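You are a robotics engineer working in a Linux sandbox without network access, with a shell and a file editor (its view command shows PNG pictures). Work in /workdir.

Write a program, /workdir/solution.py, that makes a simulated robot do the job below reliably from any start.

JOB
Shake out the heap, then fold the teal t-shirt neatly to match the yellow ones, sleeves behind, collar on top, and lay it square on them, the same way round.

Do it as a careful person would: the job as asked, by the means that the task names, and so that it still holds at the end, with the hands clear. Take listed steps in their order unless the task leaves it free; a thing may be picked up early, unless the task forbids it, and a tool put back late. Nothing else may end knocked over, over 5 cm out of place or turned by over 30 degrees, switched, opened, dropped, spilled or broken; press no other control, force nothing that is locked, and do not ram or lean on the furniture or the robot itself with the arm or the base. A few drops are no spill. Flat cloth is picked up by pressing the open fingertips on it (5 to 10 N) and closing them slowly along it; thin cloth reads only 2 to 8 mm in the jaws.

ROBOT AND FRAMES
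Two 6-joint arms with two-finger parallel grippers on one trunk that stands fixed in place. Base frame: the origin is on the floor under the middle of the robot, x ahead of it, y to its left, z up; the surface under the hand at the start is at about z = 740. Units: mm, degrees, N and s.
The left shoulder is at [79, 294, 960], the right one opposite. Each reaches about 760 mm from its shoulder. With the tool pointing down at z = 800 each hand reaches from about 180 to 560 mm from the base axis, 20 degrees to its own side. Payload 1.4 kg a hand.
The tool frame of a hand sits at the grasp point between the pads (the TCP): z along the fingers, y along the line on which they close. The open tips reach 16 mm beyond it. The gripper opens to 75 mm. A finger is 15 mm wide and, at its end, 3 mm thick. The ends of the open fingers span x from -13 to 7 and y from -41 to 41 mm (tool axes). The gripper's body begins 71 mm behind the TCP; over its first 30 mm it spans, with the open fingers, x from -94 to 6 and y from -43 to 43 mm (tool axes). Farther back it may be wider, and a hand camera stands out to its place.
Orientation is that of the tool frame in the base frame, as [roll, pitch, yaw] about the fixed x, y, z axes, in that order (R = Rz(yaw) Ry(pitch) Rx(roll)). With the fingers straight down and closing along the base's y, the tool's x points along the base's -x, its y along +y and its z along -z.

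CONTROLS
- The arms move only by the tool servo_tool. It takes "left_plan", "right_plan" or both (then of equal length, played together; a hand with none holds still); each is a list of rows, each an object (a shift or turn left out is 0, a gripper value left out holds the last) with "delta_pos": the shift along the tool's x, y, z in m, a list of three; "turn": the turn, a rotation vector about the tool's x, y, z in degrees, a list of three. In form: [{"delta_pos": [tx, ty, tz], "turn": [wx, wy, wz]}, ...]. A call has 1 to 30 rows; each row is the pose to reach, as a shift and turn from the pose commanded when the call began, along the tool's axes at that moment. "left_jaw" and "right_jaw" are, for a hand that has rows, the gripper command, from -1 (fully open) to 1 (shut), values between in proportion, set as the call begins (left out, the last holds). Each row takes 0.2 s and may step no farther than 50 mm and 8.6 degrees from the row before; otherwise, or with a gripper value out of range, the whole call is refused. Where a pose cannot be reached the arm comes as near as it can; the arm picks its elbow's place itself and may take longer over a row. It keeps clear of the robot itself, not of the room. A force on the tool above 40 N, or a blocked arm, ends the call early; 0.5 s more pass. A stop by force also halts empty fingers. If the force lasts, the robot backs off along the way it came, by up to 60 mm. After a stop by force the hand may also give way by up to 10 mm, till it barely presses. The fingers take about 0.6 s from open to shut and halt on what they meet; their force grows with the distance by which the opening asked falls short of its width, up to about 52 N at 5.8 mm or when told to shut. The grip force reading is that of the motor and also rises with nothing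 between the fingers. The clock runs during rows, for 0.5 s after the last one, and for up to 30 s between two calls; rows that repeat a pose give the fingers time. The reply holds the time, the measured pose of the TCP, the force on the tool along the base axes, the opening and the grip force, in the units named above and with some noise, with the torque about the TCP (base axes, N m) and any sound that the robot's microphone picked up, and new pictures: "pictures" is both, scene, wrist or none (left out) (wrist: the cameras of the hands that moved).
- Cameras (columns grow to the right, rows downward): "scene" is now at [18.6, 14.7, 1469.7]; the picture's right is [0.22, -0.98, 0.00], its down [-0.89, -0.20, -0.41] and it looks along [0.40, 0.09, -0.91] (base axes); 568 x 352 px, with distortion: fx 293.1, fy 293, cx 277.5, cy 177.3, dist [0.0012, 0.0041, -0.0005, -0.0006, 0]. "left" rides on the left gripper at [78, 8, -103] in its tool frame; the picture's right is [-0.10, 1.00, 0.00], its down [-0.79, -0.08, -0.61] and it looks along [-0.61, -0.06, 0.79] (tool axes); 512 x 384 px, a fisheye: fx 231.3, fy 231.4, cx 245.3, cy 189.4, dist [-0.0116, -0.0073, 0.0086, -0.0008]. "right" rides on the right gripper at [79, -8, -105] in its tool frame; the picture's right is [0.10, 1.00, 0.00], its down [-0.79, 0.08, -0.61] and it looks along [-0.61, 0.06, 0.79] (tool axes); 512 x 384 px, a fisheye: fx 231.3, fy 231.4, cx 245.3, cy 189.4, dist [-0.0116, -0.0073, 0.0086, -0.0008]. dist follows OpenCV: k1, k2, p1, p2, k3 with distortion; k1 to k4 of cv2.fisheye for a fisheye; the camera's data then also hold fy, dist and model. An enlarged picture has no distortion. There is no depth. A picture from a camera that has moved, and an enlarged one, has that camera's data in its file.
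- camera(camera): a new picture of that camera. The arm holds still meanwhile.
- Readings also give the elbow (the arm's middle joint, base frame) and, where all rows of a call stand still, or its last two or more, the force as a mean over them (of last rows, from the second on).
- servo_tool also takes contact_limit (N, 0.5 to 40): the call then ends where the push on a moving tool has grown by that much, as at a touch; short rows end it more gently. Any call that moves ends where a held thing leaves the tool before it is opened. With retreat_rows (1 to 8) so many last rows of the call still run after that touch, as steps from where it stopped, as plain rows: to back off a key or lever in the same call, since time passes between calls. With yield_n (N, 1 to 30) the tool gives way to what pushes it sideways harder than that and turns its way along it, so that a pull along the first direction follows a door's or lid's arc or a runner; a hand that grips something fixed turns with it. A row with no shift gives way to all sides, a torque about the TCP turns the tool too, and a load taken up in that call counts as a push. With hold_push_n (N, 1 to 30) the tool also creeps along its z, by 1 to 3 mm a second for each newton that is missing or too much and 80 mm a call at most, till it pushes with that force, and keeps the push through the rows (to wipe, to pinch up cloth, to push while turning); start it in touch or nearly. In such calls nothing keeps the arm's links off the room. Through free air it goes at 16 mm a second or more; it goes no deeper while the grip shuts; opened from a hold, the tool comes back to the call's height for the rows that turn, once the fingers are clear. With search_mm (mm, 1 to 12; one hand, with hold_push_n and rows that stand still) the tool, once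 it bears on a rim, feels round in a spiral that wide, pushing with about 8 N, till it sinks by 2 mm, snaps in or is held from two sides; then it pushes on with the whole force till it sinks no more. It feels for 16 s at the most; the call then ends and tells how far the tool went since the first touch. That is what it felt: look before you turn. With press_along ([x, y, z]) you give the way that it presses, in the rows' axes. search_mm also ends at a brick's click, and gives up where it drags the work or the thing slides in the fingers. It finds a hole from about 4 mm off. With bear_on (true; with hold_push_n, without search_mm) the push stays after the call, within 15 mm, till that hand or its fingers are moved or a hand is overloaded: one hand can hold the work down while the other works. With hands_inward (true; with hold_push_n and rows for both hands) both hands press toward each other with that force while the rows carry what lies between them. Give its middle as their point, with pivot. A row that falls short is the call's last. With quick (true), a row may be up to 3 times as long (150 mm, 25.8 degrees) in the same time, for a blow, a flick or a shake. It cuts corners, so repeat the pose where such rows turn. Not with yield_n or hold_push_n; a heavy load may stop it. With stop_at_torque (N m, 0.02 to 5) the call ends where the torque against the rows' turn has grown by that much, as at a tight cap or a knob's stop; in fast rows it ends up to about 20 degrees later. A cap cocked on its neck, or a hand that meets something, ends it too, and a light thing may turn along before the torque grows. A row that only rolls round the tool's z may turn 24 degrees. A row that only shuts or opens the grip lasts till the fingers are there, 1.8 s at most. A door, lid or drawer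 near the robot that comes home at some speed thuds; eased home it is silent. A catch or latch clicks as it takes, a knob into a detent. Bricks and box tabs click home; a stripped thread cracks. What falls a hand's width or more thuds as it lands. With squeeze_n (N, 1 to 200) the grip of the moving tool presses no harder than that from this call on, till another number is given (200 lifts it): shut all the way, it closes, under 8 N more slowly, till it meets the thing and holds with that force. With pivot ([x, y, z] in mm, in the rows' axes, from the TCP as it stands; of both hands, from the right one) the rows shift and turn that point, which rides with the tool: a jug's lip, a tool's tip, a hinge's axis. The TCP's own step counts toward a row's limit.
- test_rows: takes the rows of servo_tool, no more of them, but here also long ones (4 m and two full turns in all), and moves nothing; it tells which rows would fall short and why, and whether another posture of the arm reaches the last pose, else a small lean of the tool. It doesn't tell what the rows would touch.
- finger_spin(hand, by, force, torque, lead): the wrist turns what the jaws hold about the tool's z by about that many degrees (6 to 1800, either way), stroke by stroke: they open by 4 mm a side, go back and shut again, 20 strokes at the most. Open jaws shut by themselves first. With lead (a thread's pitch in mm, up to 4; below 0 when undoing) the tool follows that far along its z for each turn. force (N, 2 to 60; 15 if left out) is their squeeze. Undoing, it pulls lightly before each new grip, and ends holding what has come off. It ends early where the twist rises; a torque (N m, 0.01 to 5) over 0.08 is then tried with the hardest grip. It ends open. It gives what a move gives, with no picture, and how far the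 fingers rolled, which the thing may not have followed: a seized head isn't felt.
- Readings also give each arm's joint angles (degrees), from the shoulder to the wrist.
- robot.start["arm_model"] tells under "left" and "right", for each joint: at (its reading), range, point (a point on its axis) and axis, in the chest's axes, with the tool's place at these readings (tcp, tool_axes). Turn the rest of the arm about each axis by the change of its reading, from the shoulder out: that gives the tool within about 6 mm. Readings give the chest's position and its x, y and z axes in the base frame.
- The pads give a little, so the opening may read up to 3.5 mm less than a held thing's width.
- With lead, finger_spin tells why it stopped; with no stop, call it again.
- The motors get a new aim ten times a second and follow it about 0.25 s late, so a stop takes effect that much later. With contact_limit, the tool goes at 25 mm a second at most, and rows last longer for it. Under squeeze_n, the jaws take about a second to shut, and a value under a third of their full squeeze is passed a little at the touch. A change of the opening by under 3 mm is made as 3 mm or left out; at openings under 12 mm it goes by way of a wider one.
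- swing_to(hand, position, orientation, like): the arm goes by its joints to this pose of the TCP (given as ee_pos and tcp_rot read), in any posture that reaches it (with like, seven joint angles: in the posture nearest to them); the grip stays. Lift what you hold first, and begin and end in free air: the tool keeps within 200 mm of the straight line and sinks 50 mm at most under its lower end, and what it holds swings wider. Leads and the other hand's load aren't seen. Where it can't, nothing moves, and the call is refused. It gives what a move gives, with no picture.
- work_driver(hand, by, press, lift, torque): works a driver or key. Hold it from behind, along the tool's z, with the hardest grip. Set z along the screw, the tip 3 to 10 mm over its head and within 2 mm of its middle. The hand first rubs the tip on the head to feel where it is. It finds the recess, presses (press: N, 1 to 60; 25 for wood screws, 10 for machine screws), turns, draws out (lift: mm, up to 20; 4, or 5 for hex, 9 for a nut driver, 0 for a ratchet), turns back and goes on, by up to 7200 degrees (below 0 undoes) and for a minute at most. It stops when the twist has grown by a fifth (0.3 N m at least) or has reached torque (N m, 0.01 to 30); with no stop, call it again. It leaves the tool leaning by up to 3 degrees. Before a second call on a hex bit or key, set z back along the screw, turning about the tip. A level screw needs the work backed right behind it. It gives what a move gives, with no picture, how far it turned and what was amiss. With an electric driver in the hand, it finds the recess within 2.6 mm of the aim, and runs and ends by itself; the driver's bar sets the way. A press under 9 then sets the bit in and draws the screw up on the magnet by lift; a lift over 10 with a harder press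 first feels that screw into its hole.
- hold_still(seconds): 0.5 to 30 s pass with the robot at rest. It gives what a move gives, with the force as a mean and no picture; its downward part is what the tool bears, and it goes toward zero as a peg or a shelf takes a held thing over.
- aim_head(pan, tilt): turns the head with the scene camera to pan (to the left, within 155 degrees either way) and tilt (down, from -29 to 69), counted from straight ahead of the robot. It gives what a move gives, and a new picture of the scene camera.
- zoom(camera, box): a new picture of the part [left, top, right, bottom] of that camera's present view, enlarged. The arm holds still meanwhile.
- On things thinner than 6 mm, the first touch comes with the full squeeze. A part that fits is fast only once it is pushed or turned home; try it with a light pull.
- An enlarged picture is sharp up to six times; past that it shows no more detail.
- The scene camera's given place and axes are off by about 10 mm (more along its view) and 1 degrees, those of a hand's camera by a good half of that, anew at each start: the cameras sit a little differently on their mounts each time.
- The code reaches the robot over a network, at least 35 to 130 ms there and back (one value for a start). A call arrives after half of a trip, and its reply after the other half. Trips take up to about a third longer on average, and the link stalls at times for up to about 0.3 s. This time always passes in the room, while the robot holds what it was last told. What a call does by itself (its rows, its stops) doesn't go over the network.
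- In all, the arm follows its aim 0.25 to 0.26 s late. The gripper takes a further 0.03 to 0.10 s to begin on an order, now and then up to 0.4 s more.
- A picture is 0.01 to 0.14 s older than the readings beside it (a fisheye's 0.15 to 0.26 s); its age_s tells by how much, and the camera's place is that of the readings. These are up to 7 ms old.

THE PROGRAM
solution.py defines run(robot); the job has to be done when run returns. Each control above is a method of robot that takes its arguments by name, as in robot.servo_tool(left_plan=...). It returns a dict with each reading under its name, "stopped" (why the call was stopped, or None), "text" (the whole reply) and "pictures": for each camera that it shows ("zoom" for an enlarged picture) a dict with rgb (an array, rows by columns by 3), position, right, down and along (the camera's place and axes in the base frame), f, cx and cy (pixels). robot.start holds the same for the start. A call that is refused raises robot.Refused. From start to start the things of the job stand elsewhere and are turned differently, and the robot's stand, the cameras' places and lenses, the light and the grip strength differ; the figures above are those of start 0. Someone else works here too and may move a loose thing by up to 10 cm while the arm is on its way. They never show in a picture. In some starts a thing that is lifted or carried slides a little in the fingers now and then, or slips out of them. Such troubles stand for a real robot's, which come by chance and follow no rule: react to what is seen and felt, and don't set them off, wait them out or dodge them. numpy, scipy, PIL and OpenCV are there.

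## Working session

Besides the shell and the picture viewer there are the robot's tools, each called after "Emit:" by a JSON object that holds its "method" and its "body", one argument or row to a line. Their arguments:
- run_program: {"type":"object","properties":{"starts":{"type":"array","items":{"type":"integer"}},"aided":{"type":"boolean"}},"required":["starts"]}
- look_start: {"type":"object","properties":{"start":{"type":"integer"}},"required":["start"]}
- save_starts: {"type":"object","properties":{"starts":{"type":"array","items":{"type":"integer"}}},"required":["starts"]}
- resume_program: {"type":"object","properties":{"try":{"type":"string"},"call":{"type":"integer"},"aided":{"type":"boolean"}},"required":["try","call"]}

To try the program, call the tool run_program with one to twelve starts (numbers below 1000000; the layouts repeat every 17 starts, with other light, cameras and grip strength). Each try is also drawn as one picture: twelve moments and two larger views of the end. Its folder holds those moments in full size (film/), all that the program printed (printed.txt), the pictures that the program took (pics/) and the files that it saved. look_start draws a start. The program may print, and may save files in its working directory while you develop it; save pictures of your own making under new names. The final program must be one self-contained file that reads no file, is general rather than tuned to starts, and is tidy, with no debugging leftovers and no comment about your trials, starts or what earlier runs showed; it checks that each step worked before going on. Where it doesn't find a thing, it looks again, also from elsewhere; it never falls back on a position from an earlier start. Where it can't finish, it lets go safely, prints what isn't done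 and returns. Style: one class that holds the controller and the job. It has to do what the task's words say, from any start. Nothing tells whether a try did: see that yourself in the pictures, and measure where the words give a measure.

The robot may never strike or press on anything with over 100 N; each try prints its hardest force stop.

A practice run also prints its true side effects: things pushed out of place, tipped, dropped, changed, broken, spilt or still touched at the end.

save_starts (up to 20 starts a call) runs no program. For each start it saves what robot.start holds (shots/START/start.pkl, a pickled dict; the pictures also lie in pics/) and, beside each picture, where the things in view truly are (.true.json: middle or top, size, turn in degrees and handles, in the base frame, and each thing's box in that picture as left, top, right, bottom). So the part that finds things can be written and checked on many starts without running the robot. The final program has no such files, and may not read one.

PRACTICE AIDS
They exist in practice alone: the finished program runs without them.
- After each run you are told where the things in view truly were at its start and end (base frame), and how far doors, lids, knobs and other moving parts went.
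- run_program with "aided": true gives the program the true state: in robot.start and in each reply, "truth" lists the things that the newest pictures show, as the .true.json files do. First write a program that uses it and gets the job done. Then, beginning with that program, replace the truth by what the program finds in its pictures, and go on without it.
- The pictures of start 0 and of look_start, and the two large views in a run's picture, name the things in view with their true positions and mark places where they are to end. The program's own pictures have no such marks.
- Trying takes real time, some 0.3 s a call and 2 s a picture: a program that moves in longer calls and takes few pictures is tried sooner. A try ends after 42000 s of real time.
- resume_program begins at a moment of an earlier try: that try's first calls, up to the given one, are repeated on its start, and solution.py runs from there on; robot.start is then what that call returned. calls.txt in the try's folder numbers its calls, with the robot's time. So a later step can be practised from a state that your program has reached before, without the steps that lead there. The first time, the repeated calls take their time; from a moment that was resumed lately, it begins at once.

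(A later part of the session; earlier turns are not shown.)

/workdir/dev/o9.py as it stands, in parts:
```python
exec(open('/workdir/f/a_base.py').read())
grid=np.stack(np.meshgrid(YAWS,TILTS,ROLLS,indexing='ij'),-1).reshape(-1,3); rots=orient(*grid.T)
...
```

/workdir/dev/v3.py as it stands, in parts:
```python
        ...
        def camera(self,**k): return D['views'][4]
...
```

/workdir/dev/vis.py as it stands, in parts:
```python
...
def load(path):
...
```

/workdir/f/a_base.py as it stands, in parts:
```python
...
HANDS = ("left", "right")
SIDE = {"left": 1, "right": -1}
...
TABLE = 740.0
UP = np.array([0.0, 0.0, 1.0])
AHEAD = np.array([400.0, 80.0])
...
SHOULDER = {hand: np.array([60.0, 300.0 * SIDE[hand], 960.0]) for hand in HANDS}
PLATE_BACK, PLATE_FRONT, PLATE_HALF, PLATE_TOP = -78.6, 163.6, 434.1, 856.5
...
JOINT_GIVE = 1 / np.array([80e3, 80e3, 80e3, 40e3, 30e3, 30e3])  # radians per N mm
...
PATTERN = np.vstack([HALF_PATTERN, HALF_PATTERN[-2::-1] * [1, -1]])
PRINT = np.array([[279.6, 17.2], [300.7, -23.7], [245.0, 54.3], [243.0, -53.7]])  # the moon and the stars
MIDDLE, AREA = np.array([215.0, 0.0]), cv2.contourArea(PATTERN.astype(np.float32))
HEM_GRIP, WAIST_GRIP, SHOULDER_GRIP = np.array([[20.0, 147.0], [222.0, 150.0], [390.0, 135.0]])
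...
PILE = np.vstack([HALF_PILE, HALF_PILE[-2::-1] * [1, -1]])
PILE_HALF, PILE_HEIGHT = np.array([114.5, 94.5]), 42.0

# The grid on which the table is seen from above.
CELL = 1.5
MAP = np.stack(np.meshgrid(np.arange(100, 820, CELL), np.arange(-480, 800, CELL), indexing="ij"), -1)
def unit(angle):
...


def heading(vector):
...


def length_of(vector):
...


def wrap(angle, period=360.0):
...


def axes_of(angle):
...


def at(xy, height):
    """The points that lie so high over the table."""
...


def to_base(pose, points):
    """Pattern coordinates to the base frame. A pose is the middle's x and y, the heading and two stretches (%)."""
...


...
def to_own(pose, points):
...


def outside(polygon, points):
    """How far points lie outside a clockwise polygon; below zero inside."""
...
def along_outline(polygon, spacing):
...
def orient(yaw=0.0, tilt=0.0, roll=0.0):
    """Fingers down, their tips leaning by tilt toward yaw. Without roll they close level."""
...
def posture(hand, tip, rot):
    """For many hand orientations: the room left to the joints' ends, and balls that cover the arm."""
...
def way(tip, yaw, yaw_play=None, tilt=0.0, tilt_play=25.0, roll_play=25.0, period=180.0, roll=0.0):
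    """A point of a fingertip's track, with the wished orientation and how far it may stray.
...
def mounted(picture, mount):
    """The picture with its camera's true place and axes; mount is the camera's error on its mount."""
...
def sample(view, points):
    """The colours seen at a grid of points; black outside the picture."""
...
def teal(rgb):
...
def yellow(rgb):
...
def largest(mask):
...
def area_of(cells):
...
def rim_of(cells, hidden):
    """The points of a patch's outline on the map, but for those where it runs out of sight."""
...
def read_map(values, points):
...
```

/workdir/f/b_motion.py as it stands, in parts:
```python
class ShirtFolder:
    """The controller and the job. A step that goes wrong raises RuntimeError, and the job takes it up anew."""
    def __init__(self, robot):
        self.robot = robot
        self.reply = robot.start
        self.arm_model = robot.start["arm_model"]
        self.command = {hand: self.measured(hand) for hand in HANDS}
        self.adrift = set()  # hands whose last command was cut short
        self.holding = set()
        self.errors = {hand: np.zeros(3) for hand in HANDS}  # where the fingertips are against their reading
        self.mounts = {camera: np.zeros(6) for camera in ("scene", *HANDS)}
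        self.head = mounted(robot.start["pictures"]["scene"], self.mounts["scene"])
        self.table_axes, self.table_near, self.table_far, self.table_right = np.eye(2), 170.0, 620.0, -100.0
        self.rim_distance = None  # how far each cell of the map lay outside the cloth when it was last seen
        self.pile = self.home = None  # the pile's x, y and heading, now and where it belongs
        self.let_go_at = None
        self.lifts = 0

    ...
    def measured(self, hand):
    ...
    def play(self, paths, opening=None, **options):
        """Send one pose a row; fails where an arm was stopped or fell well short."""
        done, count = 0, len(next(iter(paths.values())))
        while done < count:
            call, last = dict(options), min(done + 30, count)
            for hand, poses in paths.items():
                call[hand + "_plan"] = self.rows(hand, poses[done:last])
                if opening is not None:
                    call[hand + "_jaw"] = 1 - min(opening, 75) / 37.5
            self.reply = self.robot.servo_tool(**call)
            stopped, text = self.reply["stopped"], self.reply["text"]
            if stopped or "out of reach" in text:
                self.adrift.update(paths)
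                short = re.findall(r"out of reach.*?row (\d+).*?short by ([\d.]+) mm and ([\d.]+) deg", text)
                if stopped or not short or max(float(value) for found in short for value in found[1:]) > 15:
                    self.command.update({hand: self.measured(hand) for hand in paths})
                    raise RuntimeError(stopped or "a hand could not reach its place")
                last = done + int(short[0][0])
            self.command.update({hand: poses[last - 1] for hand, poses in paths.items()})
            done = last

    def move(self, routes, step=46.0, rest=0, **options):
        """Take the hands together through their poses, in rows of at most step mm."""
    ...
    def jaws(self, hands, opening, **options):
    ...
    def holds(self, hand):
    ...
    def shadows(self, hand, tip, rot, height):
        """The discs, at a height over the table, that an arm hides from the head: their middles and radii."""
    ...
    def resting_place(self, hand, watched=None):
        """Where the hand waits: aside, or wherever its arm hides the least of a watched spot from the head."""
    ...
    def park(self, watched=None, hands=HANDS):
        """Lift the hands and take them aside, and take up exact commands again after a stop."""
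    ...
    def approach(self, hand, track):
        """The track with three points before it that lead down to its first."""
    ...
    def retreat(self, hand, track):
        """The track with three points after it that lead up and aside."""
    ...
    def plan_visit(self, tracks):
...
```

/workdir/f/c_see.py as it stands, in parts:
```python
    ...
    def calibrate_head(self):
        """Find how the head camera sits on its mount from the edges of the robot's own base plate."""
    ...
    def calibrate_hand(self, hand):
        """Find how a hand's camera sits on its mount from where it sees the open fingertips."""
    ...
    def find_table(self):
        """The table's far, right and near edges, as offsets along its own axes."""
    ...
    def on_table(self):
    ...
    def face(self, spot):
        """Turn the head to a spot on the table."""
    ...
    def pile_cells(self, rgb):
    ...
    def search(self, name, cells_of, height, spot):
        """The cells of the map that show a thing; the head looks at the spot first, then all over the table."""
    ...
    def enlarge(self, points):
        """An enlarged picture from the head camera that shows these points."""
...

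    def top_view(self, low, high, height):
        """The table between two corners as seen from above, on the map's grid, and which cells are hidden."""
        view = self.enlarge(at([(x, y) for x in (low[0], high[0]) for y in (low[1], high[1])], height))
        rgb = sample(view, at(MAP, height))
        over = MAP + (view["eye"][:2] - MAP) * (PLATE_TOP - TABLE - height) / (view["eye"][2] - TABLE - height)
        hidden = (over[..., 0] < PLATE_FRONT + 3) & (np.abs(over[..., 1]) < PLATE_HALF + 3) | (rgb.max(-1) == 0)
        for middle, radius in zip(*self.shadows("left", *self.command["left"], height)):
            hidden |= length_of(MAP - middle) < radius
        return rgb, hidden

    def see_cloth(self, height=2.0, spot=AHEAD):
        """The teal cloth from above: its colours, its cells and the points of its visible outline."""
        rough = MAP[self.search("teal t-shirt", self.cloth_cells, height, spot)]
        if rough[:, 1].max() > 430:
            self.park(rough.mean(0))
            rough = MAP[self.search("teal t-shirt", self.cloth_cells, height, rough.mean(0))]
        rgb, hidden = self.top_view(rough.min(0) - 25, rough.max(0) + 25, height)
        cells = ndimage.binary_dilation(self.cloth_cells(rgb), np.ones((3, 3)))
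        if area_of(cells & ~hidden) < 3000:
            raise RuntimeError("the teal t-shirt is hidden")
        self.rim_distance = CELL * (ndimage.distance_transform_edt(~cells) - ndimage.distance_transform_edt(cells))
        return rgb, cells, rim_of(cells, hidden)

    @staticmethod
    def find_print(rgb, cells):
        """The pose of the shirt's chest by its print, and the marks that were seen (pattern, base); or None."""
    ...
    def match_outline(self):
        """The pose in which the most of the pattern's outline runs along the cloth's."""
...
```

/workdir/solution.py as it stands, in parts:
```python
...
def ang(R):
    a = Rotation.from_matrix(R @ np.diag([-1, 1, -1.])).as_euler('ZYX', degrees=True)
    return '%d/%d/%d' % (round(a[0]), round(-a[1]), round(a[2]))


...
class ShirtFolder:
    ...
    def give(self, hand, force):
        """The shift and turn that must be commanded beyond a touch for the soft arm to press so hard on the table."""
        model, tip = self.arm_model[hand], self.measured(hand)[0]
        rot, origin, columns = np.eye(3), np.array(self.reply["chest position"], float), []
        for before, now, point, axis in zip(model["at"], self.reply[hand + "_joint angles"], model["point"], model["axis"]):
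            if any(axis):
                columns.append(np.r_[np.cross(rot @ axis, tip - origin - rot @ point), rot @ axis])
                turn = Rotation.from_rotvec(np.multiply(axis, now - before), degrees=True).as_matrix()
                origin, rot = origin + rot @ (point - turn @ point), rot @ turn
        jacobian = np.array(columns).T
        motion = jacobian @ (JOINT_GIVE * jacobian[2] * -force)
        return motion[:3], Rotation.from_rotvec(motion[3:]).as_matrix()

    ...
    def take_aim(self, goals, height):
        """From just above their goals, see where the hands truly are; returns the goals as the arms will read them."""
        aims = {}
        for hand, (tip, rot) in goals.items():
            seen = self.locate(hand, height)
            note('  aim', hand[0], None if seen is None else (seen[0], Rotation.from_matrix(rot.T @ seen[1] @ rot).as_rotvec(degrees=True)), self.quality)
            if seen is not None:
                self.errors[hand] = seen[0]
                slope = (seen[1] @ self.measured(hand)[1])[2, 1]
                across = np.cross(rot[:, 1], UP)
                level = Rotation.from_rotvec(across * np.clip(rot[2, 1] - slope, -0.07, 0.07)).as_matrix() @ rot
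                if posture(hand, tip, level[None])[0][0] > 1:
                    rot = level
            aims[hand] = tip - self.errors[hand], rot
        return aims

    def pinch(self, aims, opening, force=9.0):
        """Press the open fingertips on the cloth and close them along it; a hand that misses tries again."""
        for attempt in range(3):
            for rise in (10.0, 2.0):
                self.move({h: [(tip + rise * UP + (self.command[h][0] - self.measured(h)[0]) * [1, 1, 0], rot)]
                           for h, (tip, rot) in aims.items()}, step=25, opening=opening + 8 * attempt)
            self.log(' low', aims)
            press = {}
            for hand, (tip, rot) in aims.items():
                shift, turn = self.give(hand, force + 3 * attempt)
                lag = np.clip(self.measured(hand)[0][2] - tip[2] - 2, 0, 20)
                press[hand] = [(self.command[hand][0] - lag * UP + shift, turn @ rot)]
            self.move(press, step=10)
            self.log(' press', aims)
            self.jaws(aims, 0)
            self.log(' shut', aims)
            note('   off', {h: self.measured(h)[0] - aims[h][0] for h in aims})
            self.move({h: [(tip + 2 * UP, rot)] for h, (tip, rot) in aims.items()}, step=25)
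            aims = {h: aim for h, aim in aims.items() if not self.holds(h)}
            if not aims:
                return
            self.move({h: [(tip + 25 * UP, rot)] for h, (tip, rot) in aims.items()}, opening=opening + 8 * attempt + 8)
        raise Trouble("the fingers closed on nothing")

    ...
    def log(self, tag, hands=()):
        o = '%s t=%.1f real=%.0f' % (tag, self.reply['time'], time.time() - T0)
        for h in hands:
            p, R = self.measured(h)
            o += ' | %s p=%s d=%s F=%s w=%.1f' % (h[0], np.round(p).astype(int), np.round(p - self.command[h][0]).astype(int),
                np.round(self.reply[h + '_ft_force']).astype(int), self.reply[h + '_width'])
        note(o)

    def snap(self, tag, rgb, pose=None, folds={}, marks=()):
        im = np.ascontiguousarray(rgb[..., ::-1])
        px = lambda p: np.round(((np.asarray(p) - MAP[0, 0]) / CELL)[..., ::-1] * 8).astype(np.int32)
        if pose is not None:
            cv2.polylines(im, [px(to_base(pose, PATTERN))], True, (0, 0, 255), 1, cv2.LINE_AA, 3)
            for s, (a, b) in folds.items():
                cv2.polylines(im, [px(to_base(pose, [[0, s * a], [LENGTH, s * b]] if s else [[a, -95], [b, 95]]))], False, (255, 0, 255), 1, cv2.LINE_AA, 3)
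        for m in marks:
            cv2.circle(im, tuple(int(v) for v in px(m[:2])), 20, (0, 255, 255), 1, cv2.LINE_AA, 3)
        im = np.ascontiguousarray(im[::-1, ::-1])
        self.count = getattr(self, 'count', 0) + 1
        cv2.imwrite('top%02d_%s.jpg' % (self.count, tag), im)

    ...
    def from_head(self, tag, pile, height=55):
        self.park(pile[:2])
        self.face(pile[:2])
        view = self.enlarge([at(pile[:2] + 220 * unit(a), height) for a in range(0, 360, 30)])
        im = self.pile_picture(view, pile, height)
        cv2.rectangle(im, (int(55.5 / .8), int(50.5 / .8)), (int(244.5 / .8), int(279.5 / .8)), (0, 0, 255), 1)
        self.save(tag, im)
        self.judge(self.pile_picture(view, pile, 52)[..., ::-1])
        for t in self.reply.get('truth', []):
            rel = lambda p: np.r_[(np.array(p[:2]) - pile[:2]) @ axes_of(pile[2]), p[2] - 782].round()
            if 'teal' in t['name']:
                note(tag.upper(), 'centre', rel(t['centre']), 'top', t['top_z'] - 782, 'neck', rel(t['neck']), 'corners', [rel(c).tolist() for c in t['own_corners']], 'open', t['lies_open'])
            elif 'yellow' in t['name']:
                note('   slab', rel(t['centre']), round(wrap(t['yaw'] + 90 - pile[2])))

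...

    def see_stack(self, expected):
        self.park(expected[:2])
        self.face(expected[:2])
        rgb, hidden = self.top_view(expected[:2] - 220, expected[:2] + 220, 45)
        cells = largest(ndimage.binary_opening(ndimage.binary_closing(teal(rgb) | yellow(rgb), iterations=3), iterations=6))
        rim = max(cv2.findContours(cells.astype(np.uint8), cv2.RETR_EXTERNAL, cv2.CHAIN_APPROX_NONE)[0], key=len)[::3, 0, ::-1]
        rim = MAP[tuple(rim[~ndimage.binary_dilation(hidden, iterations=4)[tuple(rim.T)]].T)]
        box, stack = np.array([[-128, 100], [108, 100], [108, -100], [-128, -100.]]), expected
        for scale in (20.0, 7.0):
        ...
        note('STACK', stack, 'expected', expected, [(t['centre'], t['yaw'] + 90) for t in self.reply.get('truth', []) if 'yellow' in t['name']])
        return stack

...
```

```bash
cd /workdir/f && python3 - <<'EOF'
s=open('c_see.py').read()
a=s.index('    def top_view('); b=s.index('    def see_cloth(')
s=s[:a]+'''    def hidden_cells(self, height):
        """The cells of the map that the base plate and the left arm hide from the head."""
        eye = self.head["eye"]
        over = MAP + (eye[:2] - MAP) * (PLATE_TOP - TABLE - height) / (eye[2] - TABLE - height)
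        hidden = (over[..., 0] < PLATE_FRONT + 3) & (np.abs(over[..., 1]) < PLATE_HALF + 3)
        for middle, radius in zip(*self.shadows("left", *self.command["left"], height)):
            hidden |= length_of(MAP - middle) < radius
        return hidden

    def top_view(self, low, high, height):
        """The table between two corners as seen from above, on the map's grid, and which cells are hidden."""
        view = self.enlarge(at([(x, y) for x in (low[0], high[0]) for y in (low[1], high[1])], height))
        rgb = sample(view, at(MAP, height))
        return rgb, self.hidden_cells(height) | (rgb.max(-1) == 0)

'''+s[b:]
s=s.replace('''        return rgb, cells, rim_of(cells, hidden)
''','''        self.bare = (self.rim_distance > 12) & self.on_table() & ~self.hidden_cells(height)
        return rgb, cells, rim_of(cells, hidden)
''')
open('c_see.py','w').write(s)
s=open('b_motion.py').read()
s=s.replace('''        self.pile = self.home = None''','''        self.bare = None  # the cells that were then seen to be free of it
        self.stack = None  # the outline of the t-shirt about the pile's middle, once it lies there
        self.pile = self.home = None''')
open('b_motion.py','w').write(s)
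EOF
cat > d_cloth.py <<'EOF'
    # ------------------------------------------------------------------ handling cloth

    def give(self, hand, force):
        """The shift and turn that must be commanded beyond a touch for the soft arm to press down so hard."""
        model, tip = self.arm_model[hand], self.measured(hand)[0]
        rot, origin, columns = np.eye(3), np.array(self.reply["chest position"], float), []
        changes = np.subtract(self.reply[hand + "_joint angles"], model["at"])
        for change, point, axis in zip(changes, model["point"], model["axis"]):
            if any(axis):
                columns.append(np.r_[np.cross(rot @ axis, tip - origin - rot @ point), rot @ axis])
                turn = Rotation.from_rotvec(np.multiply(axis, change), degrees=True).as_matrix()
                origin, rot = origin + rot @ (point - turn @ point), rot @ turn
        jacobian = np.array(columns).T
        motion = jacobian @ (JOINT_GIVE * jacobian[2] * -force)
        return motion[:3], Rotation.from_rotvec(motion[3:]).as_matrix()

    def take_aim(self, goals, height):
        """From just above their goals, see where the hands truly are; returns the goals as the arms will read them."""
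        aims = {}
        for hand, (tip, rot) in goals.items():
            seen = self.locate(hand, height)
            if seen is not None:
                self.errors[hand] = seen[0]
                slope = (seen[1] @ self.measured(hand)[1])[2, 1]
                turn = np.cross(rot[:, 1], UP) * np.clip(rot[2, 1] - slope, -0.07, 0.07)
                level = Rotation.from_rotvec(turn).as_matrix() @ rot
                if posture(hand, tip, level[None])[0][0] > 1:
                    rot = level
            aims[hand] = tip - self.errors[hand], rot
        return aims

    def pinch(self, aims, opening):
        """Press the open fingertips on the cloth and close them along it; a hand that misses tries again."""
        for attempt in range(3):
            for rise in (10.0, 2.0):
                routes = {hand: [(tip + rise * UP + (self.command[hand][0] - self.measured(hand)[0]) * [1, 1, 0], rot)]
                          for hand, (tip, rot) in aims.items()}
                self.move(routes, step=25, opening=opening)
            for hand, (tip, rot) in aims.items():
                shift, turn = self.give(hand, 9 + 3 * attempt)
                lag = np.clip(self.measured(hand)[0][2] - tip[2] - 2, 0, 20)
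                routes[hand] = [(self.command[hand][0] - lag * UP + shift, turn @ rot)]
            self.move(routes, step=10)
            self.holding.update(aims)
            self.jaws(aims, 0)
            self.move({hand: [(tip + 2 * UP, rot)] for hand, (tip, rot) in aims.items()}, step=25)
            aims = {hand: aim for hand, aim in aims.items() if not self.holds(hand)}
            if not aims:
                return
            opening += 8
            self.move({hand: [(tip + 25 * UP, rot)] for hand, (tip, rot) in aims.items()}, opening=opening)
        raise RuntimeError("the fingers closed on nothing")

    def pick_up(self, poses, opening, height):
        """Follow a plan's approach and pinch the cloth where it ends; returns the rest of the plan."""
        self.lifts += 1
        self.move({hand: route[:3] for hand, route in poses.items()}, opening=opening, rest=2, pictures="both")
        self.head = mounted(self.reply["pictures"]["scene"], self.mounts["scene"])
        if area_of(largest(teal(sample(self.head, at(MAP, height))) & self.bare)) > 2500:
            raise RuntimeError("the t-shirt was moved while the hands were on their way")
        self.pinch(self.take_aim({hand: route[3] for hand, route in poses.items()}, height), opening)
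        self.stack = None
        return {hand: route[4:] for hand, route in poses.items()}

    def check_hold(self):
        if not all(self.holds(hand) for hand in self.holding):
            raise RuntimeError("the cloth slipped out of the fingers")

    def carry(self, poses):
        self.move({hand: [(tip - self.errors[hand], rot) for tip, rot in route] for hand, route in poses.items()}, 30)
        self.check_hold()

    def shake(self, stroke):
        held = {hand: self.command[hand] for hand in self.holding}
        shares = (1, 0, 1, 0, 1, 0, 0)
        self.play({hand: [(tip + s * stroke * UP, rot) for s in shares] for hand, (tip, rot) in held.items()}, quick=True)
        self.check_hold()

    def put_down(self, poses):
        """Lead the cloth along a plan, let go of it and follow the plan's retreat."""
        self.carry({hand: route[:-3] for hand, route in poses.items()})
        self.jaws(poses, 35)
        self.holding.clear()
        self.let_go_at = np.mean([self.command[hand][0][:2] for hand in poses], axis=0)
        self.move({hand: [(route[-3][0] - self.errors[hand], route[-3][1]), *route[-2:]] for hand, route in poses.items()})
        self.park()

    @staticmethod
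    def lay_path(end, course, top):
        """The places and heights through which a grip lays cloth of about this length out behind itself."""
        shares = ((1, 1.03), (0.9, 0.88), (0.62, 0.62), (0.35, 0.37), (0.12, 0.14))
        return [(end - back * top * unit(course), up * top) for back, up in shares] + [(end, 9.0)]

    # ------------------------------------------------------------------ shaking out

    def misplaced(self, points):
        """How far points of the cloth would lie off the table, under the base plate or on the pile."""
        depth, side = np.moveaxis(points @ self.table_axes, -1, 0)
        on_pile = (PILE_HALF + 15 - np.abs(to_own(self.pile, points))).min(-1)
        off = [self.table_near + 10 - depth, depth - self.table_far + 15, self.table_right + 10 - side]
        return np.max([*off, 195 - points[..., 0], points[..., 1] - self.home[1] - 150, on_pile], axis=0).clip(0)

    def choose_lay(self, offsets, drape, courses, penalties):
        """Where hanging cloth is best laid out: the place where the grips' middle ends, and the course to it.

        drape is the cloth's outline as it hangs (across, down), and offsets are the grips' places across.
        """
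        top = drape[:, 1].max() + 12
        ends = MAP[80:390:12, 140:640:16].reshape(-1, 2)
        options = []
        for course, penalty in zip(courses, penalties):
            points = ends[:, None] + (drape[:, ::-1] * [-1, 1]) @ axes_of(course).T
            cost = penalty + 6 * self.misplaced(points).mean(1) + 0.1 * length_of(points.mean(1) - [410, 20])
            for hand, offset in offsets.items():
                for height in (0, top):
                    tips = ends + axes_of(course) @ [-height, offset]
                    reach = np.interp(height, [250, 420, 540], [640, 570, 440])
                    beyond = [length_of(tips - SHOULDER[hand][:2]) - reach, 215 - tips[:, 0],
                              tips @ self.table_axes[:, 0] - self.table_far + 45]
                    cost += 3 * np.max(beyond, axis=0).clip(0) + (height == 0) * self.misplaced(tips)
            options.append((cost.min(), ends[cost.argmin()], course))
        return min(options, key=lambda option: option[0])

    def spread(self, drape, senses=(1, -1), collar=None):
        """Lay the hanging cloth out on the free part of the table.

        Two hands go away from the robot (sense 1) or toward it (-1). collar, if it is known, is the
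        collar's direction in the drape; the shirt is then turned as far as may be toward the halving.
        """
        tips = {hand: self.command[hand][0] + self.errors[hand] for hand in sorted(self.holding)}
        middle = np.mean(list(tips.values()), axis=0)
        half = length_of(next(iter(tips.values())) - middle)
        options = []
        for sense in senses:
            turns = np.arange(-70, 71, 10.0) if len(tips) > 1 else np.arange(-90, 90, 10.0)
            courses, penalties = turns + 90 * (1 - sense), (turns / 15) ** 2 * (len(tips) > 1)
            if collar is not None:
                headings = courses + heading(collar[::-1] * [-1, sense])
                penalties += 2 * np.maximum(np.abs(wrap(headings - 40)) - 55, 0)
            offsets = {hand: sense * SIDE[hand] * half for hand in tips}
            options.append((*self.choose_lay(offsets, drape * [sense, 1], courses, penalties), sense))
        _, end, course, sense = min(options, key=lambda option: option[0])
        turn = wrap(course - 90 * (1 - sense)) * (len(tips) > 1)
        path = [(place, turn, height) for place, height in self.lay_path(end, course, drape[:, 1].max() + 12)]
        path.insert(0, ((middle[:2] + path[0][0]) / 2, turn / 2, path[0][2]))
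        tracks = {hand: self.retreat(hand, self.loose_track(path, SIDE[hand] * half)) for hand in tips}
        self.put_down(self.plan(tracks)[0])

    @staticmethod
    def loose_track(path, offset):
        """A grip's track, so far to the left of a path of (middle, turn, height), with its orientation left free."""
        return [way(at(middle + offset * unit(turn + 90), height), turn + 90, tilt_play=35, roll_play=35)
                for middle, turn, height in path]

    def plan_lift(self, grips, top):
        """Plan to pinch the cloth at these places and to let it hang in front of the robot."""
        first = np.mean(list(grips.values()), axis=0)
        across = grips["left"] - grips["right"] if len(grips) > 1 else np.zeros(2)
        turn, half = wrap(heading(across) - 90) * (len(grips) > 1), length_of(across) / 2
        hanging = np.array([400.0, 90.0 * np.mean([SIDE[hand] for hand in grips])])
        path = [(first + (hanging - first) * s, turn * (1 - s), height)
                for s, height in ((0, 90), (0.2, 0.5 * top), (0.6, 0.8 * top), (1, top))]
        tracks = {}
        for hand, grip in grips.items():
            level = PILE_HEIGHT * (np.abs(to_own(self.pile, grip)) < PILE_HALF + 10).all()
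            tracks[hand] = self.approach(hand, [way(at(grip, level), turn + 90, 40 if half else None, roll_play=1),
                                                *self.loose_track(path, SIDE[hand] * 1.015 * half)])
        return self.plan(tracks)

    def lift_and_shake(self, poses):
        self.carry(self.pick_up(poses, 32, 2.0))
        self.shake(-80)

    def print_faces_robot(self):
        """Whether the head sees the print on the t-shirt that hangs between the hands."""
        left, right = (self.command[hand][0] for hand in HANDS)
        self.face((left + right)[:2] * 0.75)
        sheet = np.linspace(left, right, 150) - np.arange(0, left[2] - TABLE, 2.0)[:, None, None] * UP
        rgb = sample(self.enlarge(sheet.reshape(-1, 3)), sheet)
        cloth = ndimage.binary_closing(teal(rgb), iterations=14)
        return largest(yellow(rgb) & cloth).sum() > 100

    def ends_of(self, cells):
        """Places to pinch just inside the two ends of the cloth; first the one that was not last let go of."""
        points = MAP[cells & (MAP[..., 0] > 195)]
        hull = cv2.convexHull(points.astype(np.float32))[:, 0]
        spans = length_of(hull[:, None] - hull)
        tips = hull[list(np.unravel_index(spans.argmax(), spans.shape))]
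        ends = [points[length_of(points - tip) < 36].mean(0) for tip in tips]
        return ends if self.let_go_at is None else sorted(ends, key=lambda end: -length_of(end - self.let_go_at))

    def draw_out(self, ends):
        """Hang the cloth from one end and lay it out at length; a corner of the shirt then trails at the other."""
        options = []
        for index, end in enumerate(ends):
            for hand in HANDS:
                poses, cost = self.plan_lift({hand: end}, CONE[:, 1].max() + 12)
                options.append((cost + 60 * index * (self.let_go_at is not None) + 20 * (hand == "right"), poses))
        self.lift_and_shake(min(options, key=lambda option: option[0])[1])
        self.spread(CONE)

    def stretch_out(self, ends):
        """Hang the cloth from both ends, which leaves it with a single fold."""
        grips = dict(zip(HANDS, sorted(ends, key=lambda end: -end[1])))
        half = length_of(ends[0] - ends[1]) / 2 + 20
        drape = along_outline(np.array([[-half, 0], [half, 0], [140, 320], [-140, 320]]), 80)
        self.lift_and_shake(self.plan_lift(grips, drape[:, 1].max() + 12)[0])
        self.spread(drape)

    def corner_gap(self, pose, grip):
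        """How far the cloth's outline is from the pattern's near a point of the pattern."""
        outline = along_outline(PATTERN, 10)
        near = to_base(pose, outline[length_of(outline - grip) < 65])
        return np.minimum(np.abs(read_map(self.rim_distance, near)), 35).mean()

    def open_out(self, pose):
        """Hang the shirt from two neighbouring corners and lay it face up; False if no two lie free."""
        corners = [HEM_GRIP, SHOULDER_GRIP, SHOULDER_GRIP * [1, -1], HEM_GRIP * [1, -1]]
        inner, options = MAP[self.rim_distance < -16], []
        for first, second in zip(corners, corners[1:] + corners[:1]):
            gap = max(self.corner_gap(pose, first), self.corner_gap(pose, second))
            for left, right in ((first, second), (second, first)) if gap < 14 else ():
                grips = {hand: inner[length_of(inner - to_base(pose, corner)).argmin()]
                         for hand, corner in zip(HANDS, (left, right))}
                if grips["left"][1] < grips["right"][1] - 80:
                    continue
                axes = axes_of(heading(left - right))
                axes[:, 1] *= np.sign((MIDDLE - left) @ axes[:, 1])
                drape = (along_outline(PATTERN, 60) - (left + right) / 2) @ axes
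                poses, cost = self.plan_lift(grips, drape[:, 1].max() + 12)
                if cost < 200:
                    options.append((cost + 8 * gap + 80 * (left[0] != right[0]), poses, drape, axes[0]))
        if options:
            _, poses, drape, collar = min(options, key=lambda option: option[0])
            self.lift_and_shake(poses)
            self.spread(drape, [1 if self.print_faces_robot() else -1], collar)
        return bool(options)

    def shake_out(self):
        """Shake the shirt out till it lies open and face up within reach; returns the plan for halving it."""
        openings = 0
        while self.lifts < MOST_LIFTS:
            rgb, cells, rim = self.see_cloth()
            share = area_of(cells) / AREA
            if share > 0.56:
                found = self.find_print(rgb, cells)
                pose = self.fit_shirt(rim, *(found or [self.match_outline()]))[0]
                gaps = [self.corner_gap(pose, grip * [1, side]) for grip in (HEM_GRIP, WAIST_GRIP - [50, 0])
                        for side in (1, -1)]
                if found and share > 0.82 and max(gaps) < 10:
                    poses, cost = self.plan_halving(pose)
                    if cost < 160:
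                        return poses
                openings += 1
                if openings % 4 and self.open_out(pose):
                    continue
            ends = self.ends_of(cells)
            if share <= 0.56 and length_of(ends[0] - ends[1]) > 430:
                self.stretch_out(ends)
            else:
                self.draw_out(ends)
                self.return_pile()
        raise RuntimeError("the t-shirt would not lie open")

EOF
cat > e_pile.py <<'EOF'
    # ------------------------------------------------------------------ the pile

    @staticmethod
    def fit_pile(rgb, cells, hidden):
        """The middle of the top yellow shirt and the heading of its collar, and the share of its outline that fits."""
        rim, seen = rim_of(cells, hidden), MAP[cells][::40]
        arcs = [96, 0] - np.arange(48, 78, 2.0)[:, None, None] * unit(np.linspace(-55, 55, 23))

        def misfit(pose, scale):
            beyond = np.maximum(outside(PILE, to_own(pose, seen)) - 10, 0)
            return np.r_[np.arctan(outside(PILE, to_own(pose, rim)) / scale), beyond / 20]

        def collar(pose):
            shade = np.median(read_map(np.log(rgb[..., 0] + 5.0), arcs @ axes_of(pose[2]).T + pose[:2]), axis=1)
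            return ((shade[:-6] + shade[6:]) / 2 - shade[3:-3]).max()

        fits = []
        for angle in range(-180, 180, 45):
            pose = np.r_[seen.mean(0) + 10 * unit(angle), angle]
            for scale in (15.0, 4.0):
                fit = least_squares(misfit, pose, args=(scale,), max_nfev=15)
                pose = fit.x
            fits.append((fit.cost / (len(rim) + 1) - 3 * collar(pose), pose[0], pose[1], wrap(pose[2])))
        pose = np.array(min(fits)[1:])
        return pose, (np.abs(outside(PILE, to_own(pose, rim))) < 6).sum() * 3 * CELL / 700

    def see_pile(self, spot):
        """Find the bare pile, which is expected near a spot."""
        for _ in range(2):
            spot = MAP[self.search("yellow pile", self.pile_cells, PILE_HEIGHT - 4, spot)].mean(0)
            self.park(spot)
            self.face(spot)
            rgb, hidden = self.top_view(spot - 190, spot + 190, PILE_HEIGHT - 4)
            cells = self.pile_cells(rgb)
            pile, share = self.fit_pile(rgb, cells, hidden | teal(rgb)) if cells.any() else (None, 0)
            if share > 0.4:
                self.pile = pile
                return
        raise RuntimeError("the yellow pile was not seen clearly")

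    def see_stack(self, expected):
        """Find the pile by the outline of the t-shirt that lies on it."""
        self.park(expected[:2])
        rim = self.see_cloth(STACK_HEIGHT, expected[:2])[2]

        def misfit(pile, scale):
            gaps = outside(self.stack, to_own(pile, rim))
            return np.r_[np.arctan(gaps / scale), np.maximum(gaps - 10, 0) / 15, (pile - expected) / [25, 25, 10]]

        self.pile = expected
        for scale in (20.0, 5.0):
            self.pile = least_squares(misfit, self.pile, args=(scale,)).x

    def slide_pile(self, goal):
        """Slide the bare pile with the left hand's open fingertips pressed lightly on its middle."""
        change = np.r_[goal[:2] - self.pile[:2], wrap(goal[2] - self.pile[2])]
        change[:2] += 22 * unit(heading(change)) + [9, 0]  # the soft arm trails its command
        stages = np.linspace(self.pile, self.pile + change, 2 + int(length_of(change[:2]) / 70))
        track = [way(at(pile[:2] - 5 * unit(pile[2]), PILE_HEIGHT + 1), pile[2], None, 0, 15, 1) for pile in stages]
        poses = self.plan_visit({"left": track})[0]["left"]
        self.move({"left": poses[:3]}, opening=75, pictures="scene")
        self.head = mounted(self.reply["pictures"]["scene"], self.mounts["scene"])
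        seen = MAP[self.pile_cells(sample(self.head, at(MAP, PILE_HEIGHT - 15)))]
        if area_of(outside(PILE, to_own(self.pile, seen)) > 35) > 1500:
            raise RuntimeError("the pile was moved while the hand was on its way")
        self.move({"left": poses[3:4]}, step=12)
        shift, turn = self.give("left", 7)
        shift -= np.clip(self.measured("left")[0][2] - poses[3][0][2], 0, 10) * UP
        pressed = [(tip + shift, turn @ rot) for tip, rot in poses[3:-3]]
        self.move({"left": pressed[:1]}, step=6)
        self.move({"left": pressed[1:]}, step=22)
        tip = self.measured("left")[0]
        self.move({"left": [(tip + 5 * UP, poses[-4][1]), (tip + 60 * UP, poses[-3][1])]})
        self.park(goal[:2])
        self.see_pile(goal[:2])

    @staticmethod
    def pushed(pile, course, length, turn):
        """Where the pile gets to when it is pushed so far on that course in its own axes, turning evenly."""
        shift = unit(pile[..., 2] + course + turn / 2) * np.asarray(length)[..., None]
        return pile + np.stack(np.broadcast_arrays(shift[..., 0], shift[..., 1], turn), -1)

    def pushes_toward(self, pile, goal, side):
        """Pushes from one side, one for each bend: their courses, lengths and turns, and what they leave undone."""
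        pile, bends = pile[..., None, :], np.linspace(-0.18, 0.18, 13)
        way_home = goal[:2] - pile[..., :2]
        wished = wrap(heading(way_home) - pile[..., 2] - side - bends * length_of(way_home) / 2)
        slant = np.clip(wished, -MOST_SLANT, MOST_SLANT)
        length = np.maximum(length_of(way_home) * np.cos(np.radians(wished - slant)), 15)
        miss = self.pushed(pile, side + slant, length, bends * length) - goal
        left = np.hypot(length_of(miss[..., :2]), 1.2 * wrap(miss[..., 2]))
        return side + slant, length, bends * length, left + 150 * bends**2 + (slant / 8 + 10 * bends) ** 2

    def best_pushes(self, pile, goal):
        """For each side, the push that leaves the least undone, perhaps after one more from the right side."""
        pushes = []
        for side, effort in ((90, 0), (0, 18), (180, 25), (270, 18)):
            courses, lengths, turns, left = self.pushes_toward(pile, goal, side)
            best = left.argmin()
            pushes.append((left[best] + effort, side, courses[best], lengths[best], turns[best]))
            if side % 180 == 0:
                lengths = np.arange(20, 200, 10.0)
                left = self.pushes_toward(self.pushed(pile, side, lengths, 0), goal, 90)[3].min(1) + 0.03 * lengths
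                pushes.append((left.min() + effort + 5, side, side, lengths[left.argmin()], 0))
        return sorted(pushes)

    def plan_push(self, side, course, length, turn):
        """Plan a push with both fingertips of the left hand low on the pile's side, or a short one with shut jaws."""
        depth = PILE_HALF[side // 90 % 2] + 10
        offset = np.clip(-depth * np.tan(np.radians(course - side)) - 8000 * np.radians(turn) / length, -50, 50)
        plans = []
        for facing, tilt, roll, opening in ((180, -15, 0, 75), (0, 45, 0, 75), (-90, 0, 25, 0))[:2 + (length < 135)]:
            track, shares = [], np.linspace(0, 1, 2 + int(length / 60))[1:]
            for share, back, height in [(0, 28, 6), (0, 10, 18), *((share, 0, 18) for share in shares), (1, 30, 22)]:
                pile = self.pushed(self.pile, course, share * (length + (8 if opening else 16)), share * turn)
                tip, yaw = at(pile[:2] + axes_of(pile[2] + side) @ [-depth - back, offset], height), pile[2] + side + facing
                track.append(way(tip, yaw, 3, tilt, 8, 4, 360) if opening else way(tip, yaw, 15, tilt, 20, 6, roll=roll))
            poses, cost = self.plan_visit({"left": track})
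            plans.append((cost + 10 * (not opening), poses["left"], opening))
        return min(plans, key=lambda plan: plan[0])

    def push_pile(self, goal):
        """Push the pile toward the goal by its side, below the t-shirt that lies on it."""
        options = []
        for left, side, *push in self.best_pushes(self.pile, goal):
            if not options or left < min(option[0] for option in options):
                cost, poses, opening = self.plan_push(side, *push)
                options.append((left + max(cost - 60, 0) / 2, poses, opening, self.pushed(self.pile, *push)))
        _, poses, opening, end = min(options, key=lambda option: option[0])
        self.move({"left": poses[:3]}, opening=opening)
        self.move({"left": poses[3:4]}, step=15)
        high = self.measured("left")[0][2] - TABLE - 14
        if high > 0:
            self.move({"left": [(poses[3][0] - min(high, 15) * UP, poses[3][1])]})
        self.move({"left": poses[4:5]}, step=8)
        self.move({"left": poses[5:-4]}, step=20)
        self.move({"left": poses[-4:-2]})
        self.see_stack(end)

    def pile_at(self, goal, distance, angle):
        return length_of(self.pile[:2] - goal[:2]) < distance and abs(wrap(self.pile[2] - goal[2])) < angle

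    def fetch_pile(self, shirt):
        """Slide the pile next to the halved shirt, where both hands reach it and one push can take it back."""
        def cost(stage):
            turning = max(abs(wrap(stage[2] - self.home[2])) - 0.18 * length_of(stage[:2] - self.home[:2]), 0)
            awkward = 0.1 * abs(stage[0] - 440) + 0.4 * abs(stage[2] - 17)
            return self.best_pushes(stage, self.home)[0][0] + 0.5 * turning + awkward

        stages = [np.array([x, shirt[1] + 392, angle]) for x in (415, 440, 465) for angle in (9, 17, 25)]
        untouched = self.pile is self.home
        self.see_pile(self.pile[:2])
        if untouched:
            self.home = self.pile
        stage = min(stages, key=cost)
        for _ in range(3):
            if not self.pile_at(stage, 28, 14):
                self.slide_pile(stage)
        self.park()

    def return_pile(self):
        for _ in range(5):
            if self.pile_at(self.home, 25, 17):
                break
            if self.stack is None:
                self.see_pile(self.pile[:2])
                self.slide_pile(self.home)
            else:
                self.push_pile(self.home)
        self.park()

EOF
cat > g_job.py <<'EOF'
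    # ------------------------------------------------------------------ folding

    def plan_halving(self, pose):
        """Plan to lift the open shirt along its waist and to lay it down with the lower half underneath."""
        edge = (self.table_right + 120 - 375 * self.table_axes[0, 1]) / self.table_axes[1, 1]
        goal = np.array([375, max(-130, edge - 90), 55, 0, 0])
        first, end = to_base(pose, WAIST_GRIP * [1, 0]), to_base(goal, WAIST_GRIP * [1, 0])
        lay, turn = self.lay_path(end, goal[2] + 180, 250), wrap(pose[2] - goal[2])
        path = [(first, turn, height) for height in (70, 160, 250)]
        path += [(first + (lay[0][0] - first) * s, turn * (1 - s), 260) for s in (1 / 3, 2 / 3)]
        path += [(place, 0, height) for place, height in lay]
        tracks = {}
        for hand in HANDS:
            tracks[hand] = [way(at(to_base(pose, WAIST_GRIP * [1, SIDE[hand]]), 0), pose[2] + 90, 6, roll_play=1)]
            for place, turn, height in path:
                across = goal[2] + turn + 90
                tip = at(place + SIDE[hand] * (WAIST_GRIP[1] + 3) * unit(across), height)
                tracks[hand].append(way(tip, across, 12, roll_play=40 if height > 20 else 12))
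        return self.plan_visit(tracks)

    def halve(self, poses):
        poses = self.pick_up(poses, 30, 2.0)
        self.carry({hand: route[:3] for hand, route in poses.items()})
        self.shake(60)
        self.put_down({hand: route[3:] for hand, route in poses.items()})

    def see_halved(self):
        """The shirt's pose and its crease, if it lies halved with its chest on top; else None."""
        rgb, cells, rim = self.see_cloth(4.0)
        found = self.find_print(rgb, cells)
        if found is None or not 0.43 < area_of(cells) / AREA < 0.62:
            return None
        pose, gaps, crease = self.fit_shirt(rim, *found, halved=True)
        return (pose, crease) if np.abs(crease - MIDDLE[0]).max() < 18 and gaps.max() < 40 else None

    def lay_on_pile(self, pose, crease):
        """Lift the halved shirt along its left crease and lay it to and fro on the pile, so both sides end underneath."""
        ends = {"right": crease[1] + 20, "left": FAR_GRIP}
        middle = np.mean(list(ends.values()))
        first, pile = to_base(pose, (middle, SIDE_CREASE)), self.pile
        lay = []
        for across, height, share in TO_AND_FRO:
            corner = pile[:2] + axes_of(pile[2]) @ [middle - crease.mean() + NEAR_EDGE + LEAD * share, -PILE_HALF[1]]
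            place = corner + (across + PILE_HALF[1]) * unit(pile[2] + 90 + TWIST * share)
            lay.append((place, pile[2] + TWIST * share + LAST_TWIST * (1 - share), PILE_HEIGHT + height))
        start, turn = lay[0][0], wrap(lay[0][1] - pose[2])
        path = [(first, pose[2], height) for height in (70, 180, 320)]
        path += [(first + (start - first) * s, pose[2] + turn * s, 380) for s in (1 / 3, 2 / 3)]
        tracks = {}
        for hand, tilt in (("right", 18), ("left", -12)):
            tracks[hand] = [way(at(to_base(pose, (ends[hand], SIDE_CREASE)), 1), pose[2], 8, tilt, 5, 1)]
            for place, angle, height in path + lay:
                tip = at(place + (ends[hand] - middle + STRETCH * SIDE[hand]) * unit(angle), height)
                tracks[hand].append(way(tip, angle, 12, tilt + 7, 12, 40 if height > PILE_HEIGHT + 30 else 20))
        poses, cost = self.plan_visit(tracks)
        if cost > 250:
            raise RuntimeError("the hands cannot both reach the pile")
        self.put_down(self.pick_up(poses, 60, 4.0))

    def faults(self):
        """What is amiss with the t-shirt on the pile."""
        rgb, cells, rim = self.see_cloth(STACK_HEIGHT, self.pile[:2])
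        outline = to_own(self.pile, rim)
        low, high = np.percentile(outline, [10, 90], axis=0)
        faults = []
        if max(np.abs(low + PILE_HALF).max(), np.abs(high - PILE_HALF).max()) > 28:
            faults.append("its edges do not meet the pile's")
        if max((low - outline.min(0)).max(), (outline.max(0) - high).max()) > 28:
            faults.append("a part of it sticks out")
        if area_of(yellow(rgb) & ndimage.binary_erosion(cells, iterations=3)) < 900:
            faults.append("its chest does not lie open on top")
        if (np.abs(outline) < PILE_HALF + 45).all():
            self.stack = outline[::2]
        return faults

    # ------------------------------------------------------------------ the job

    def get_ready(self):
        self.jaws(HANDS, 75)
        for hand in HANDS:
            self.calibrate_hand(hand)
        self.park()
        self.calibrate_head()
        self.find_table()
        self.see_pile(np.array([400.0, 400.0]))
        self.home = self.pile
        self.park()

    def fold_and_lay(self):
        """One go at the job, from however the t-shirt lies; returns what is amiss with the result."""
        halved = self.see_halved()
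        if halved is None:
            self.halve(self.shake_out())
            halved = self.see_halved()
        if halved is not None:
            self.fetch_pile(halved[0])
            halved = self.see_halved()
        if halved is None:
            raise RuntimeError("the t-shirt does not lie evenly halved")
        self.lay_on_pile(*halved)
        return self.faults()

    def let_go(self):
        """After a trouble: lay down what a hand still holds in the air, open the jaws and take the hands aside."""
        aloft = [hand for hand in sorted(self.holding) if self.holds(hand) and self.command[hand][0][2] > TABLE + 70]
        others, self.holding = [hand for hand in HANDS if hand not in aloft[:1]], set(aloft[:1])
        self.jaws(others, 45)
        self.park(hands=others)
        if aloft:
            self.spread(CONE)

    def job(self):
        faults = ["it is not folded"]
        for goes_left in range(MOST_GOES, -2, -1):
            try:
                if self.home is None:
                    self.get_ready()
                else:
                    self.let_go()
                if faults and goes_left > 0 and self.lifts < MOST_LIFTS:
                    faults = ["it is not folded"]
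                    faults = self.fold_and_lay()
                self.return_pile()
                if not faults or goes_left <= 1 or self.lifts > MOST_LIFTS - 8:
                    break
                print("Folding the t-shirt anew:", "; ".join(faults))
            except (RuntimeError, self.robot.Refused) as trouble:
                print("Trouble:", trouble)
        if self.home is not None and not self.pile_at(self.home, 40, 25):
            faults.append("the pile is not back in its place")
        print("Not done with the t-shirt: " + "; ".join(faults) if faults else "The t-shirt lies folded on the pile.")


def run(robot):
    ShirtFolder(robot).job()
EOF
python3 - <<'EOF'
s=open('/workdir/f/a_base.py').read()
s=s.replace('''# The grid on which''','''STACK_HEIGHT = 52.0

# The outline (across, down) of the shirt when it hangs from one point.
CONE = np.array([[0, 0], [60, 150], [90, 300], [100, 450], [0, 515], [-100, 450], [-90, 300], [-60, 150]], float)
# The way of the grips over the pile: to its left, over its top, and how much of the twist and the lead is left.
TO_AND_FRO = [(110, 330, 1), (88, 280, 1), (-30, 221, 1), (-150, 180, 1), (-102, 158, 0.9), (-40, 126, 0.6),
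              (12, 86, 0.3), (52, 40, 0.1), (74, 10, 0)]
TWIST, LAST_TWIST, LEAD, NEAR_EDGE, FAR_GRIP, SIDE_CREASE, STRETCH = 17, 3, -17, -103, 400, 100, 2.5
MOST_SLANT, MOST_LIFTS, MOST_GOES = 24, 24, 7

# The grid on which''')
open('/workdir/f/a_base.py','w').write(s)
EOF
cat > tail.py <<'EOF'


# ======================================================================= development only
import time, traceback
T0 = time.time()
np.set_printoptions(suppress=True, precision=1, linewidth=200, legacy='1.25')


def note(*a):
    with open('log.txt', 'a') as f:
        print(*a, file=f)


def ang(R):
    a = Rotation.from_matrix(R @ np.diag([-1, 1, -1.])).as_euler('ZYX', degrees=True)
    return '%d/%d/%d' % (round(a[0]), round(-a[1]), round(a[2]))


class Dev(ShirtFolder):
    count, tag, shaking = 0, 'look', True

    def save(self, tag, im):
        self.count += 1
        cv2.imwrite('top%02d_%s.jpg' % (self.count, tag), im)

    def log(self, tag, hands=()):
        o = '%s t=%.1f real=%.0f' % (tag, self.reply['time'], time.time() - T0)
        for h in hands:
            p, R = self.measured(h)
            o += ' | %s p=%s d=%s F=%s w=%.1f' % (h[0], np.round(p).astype(int), np.round(p - self.command[h][0]).astype(int),
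                np.round(self.reply[h + '_ft_force']).astype(int), self.reply[h + '_width'])
        note(o)

    def things(self, word):
        return [t for t in self.reply.get('truth', []) if word in t['name']]

    def snap(self, tag, rgb, pose=None, marks=()):
        im = np.ascontiguousarray(rgb[..., ::-1])
        px = lambda p: np.round(((np.asarray(p) - MAP[0, 0]) / CELL)[..., ::-1] * 8).astype(np.int32)
        if pose is not None:
            cv2.polylines(im, [px(to_base(pose, PATTERN))], True, (0, 0, 255), 1, cv2.LINE_AA, 3)
        for m in marks:
            cv2.circle(im, tuple(int(v) for v in px(m[:2])), 40, (0, 255, 255), 2, cv2.LINE_AA, 3)
        self.save(tag, np.ascontiguousarray(im[::-1, ::-1][50:450, 170:770]))

    def peek(self, tag):
        self.save(tag, self.robot.camera(camera='scene')['pictures']['scene']['rgb'][..., ::-1])

    def play(self, paths, opening=None, **options):
        try:
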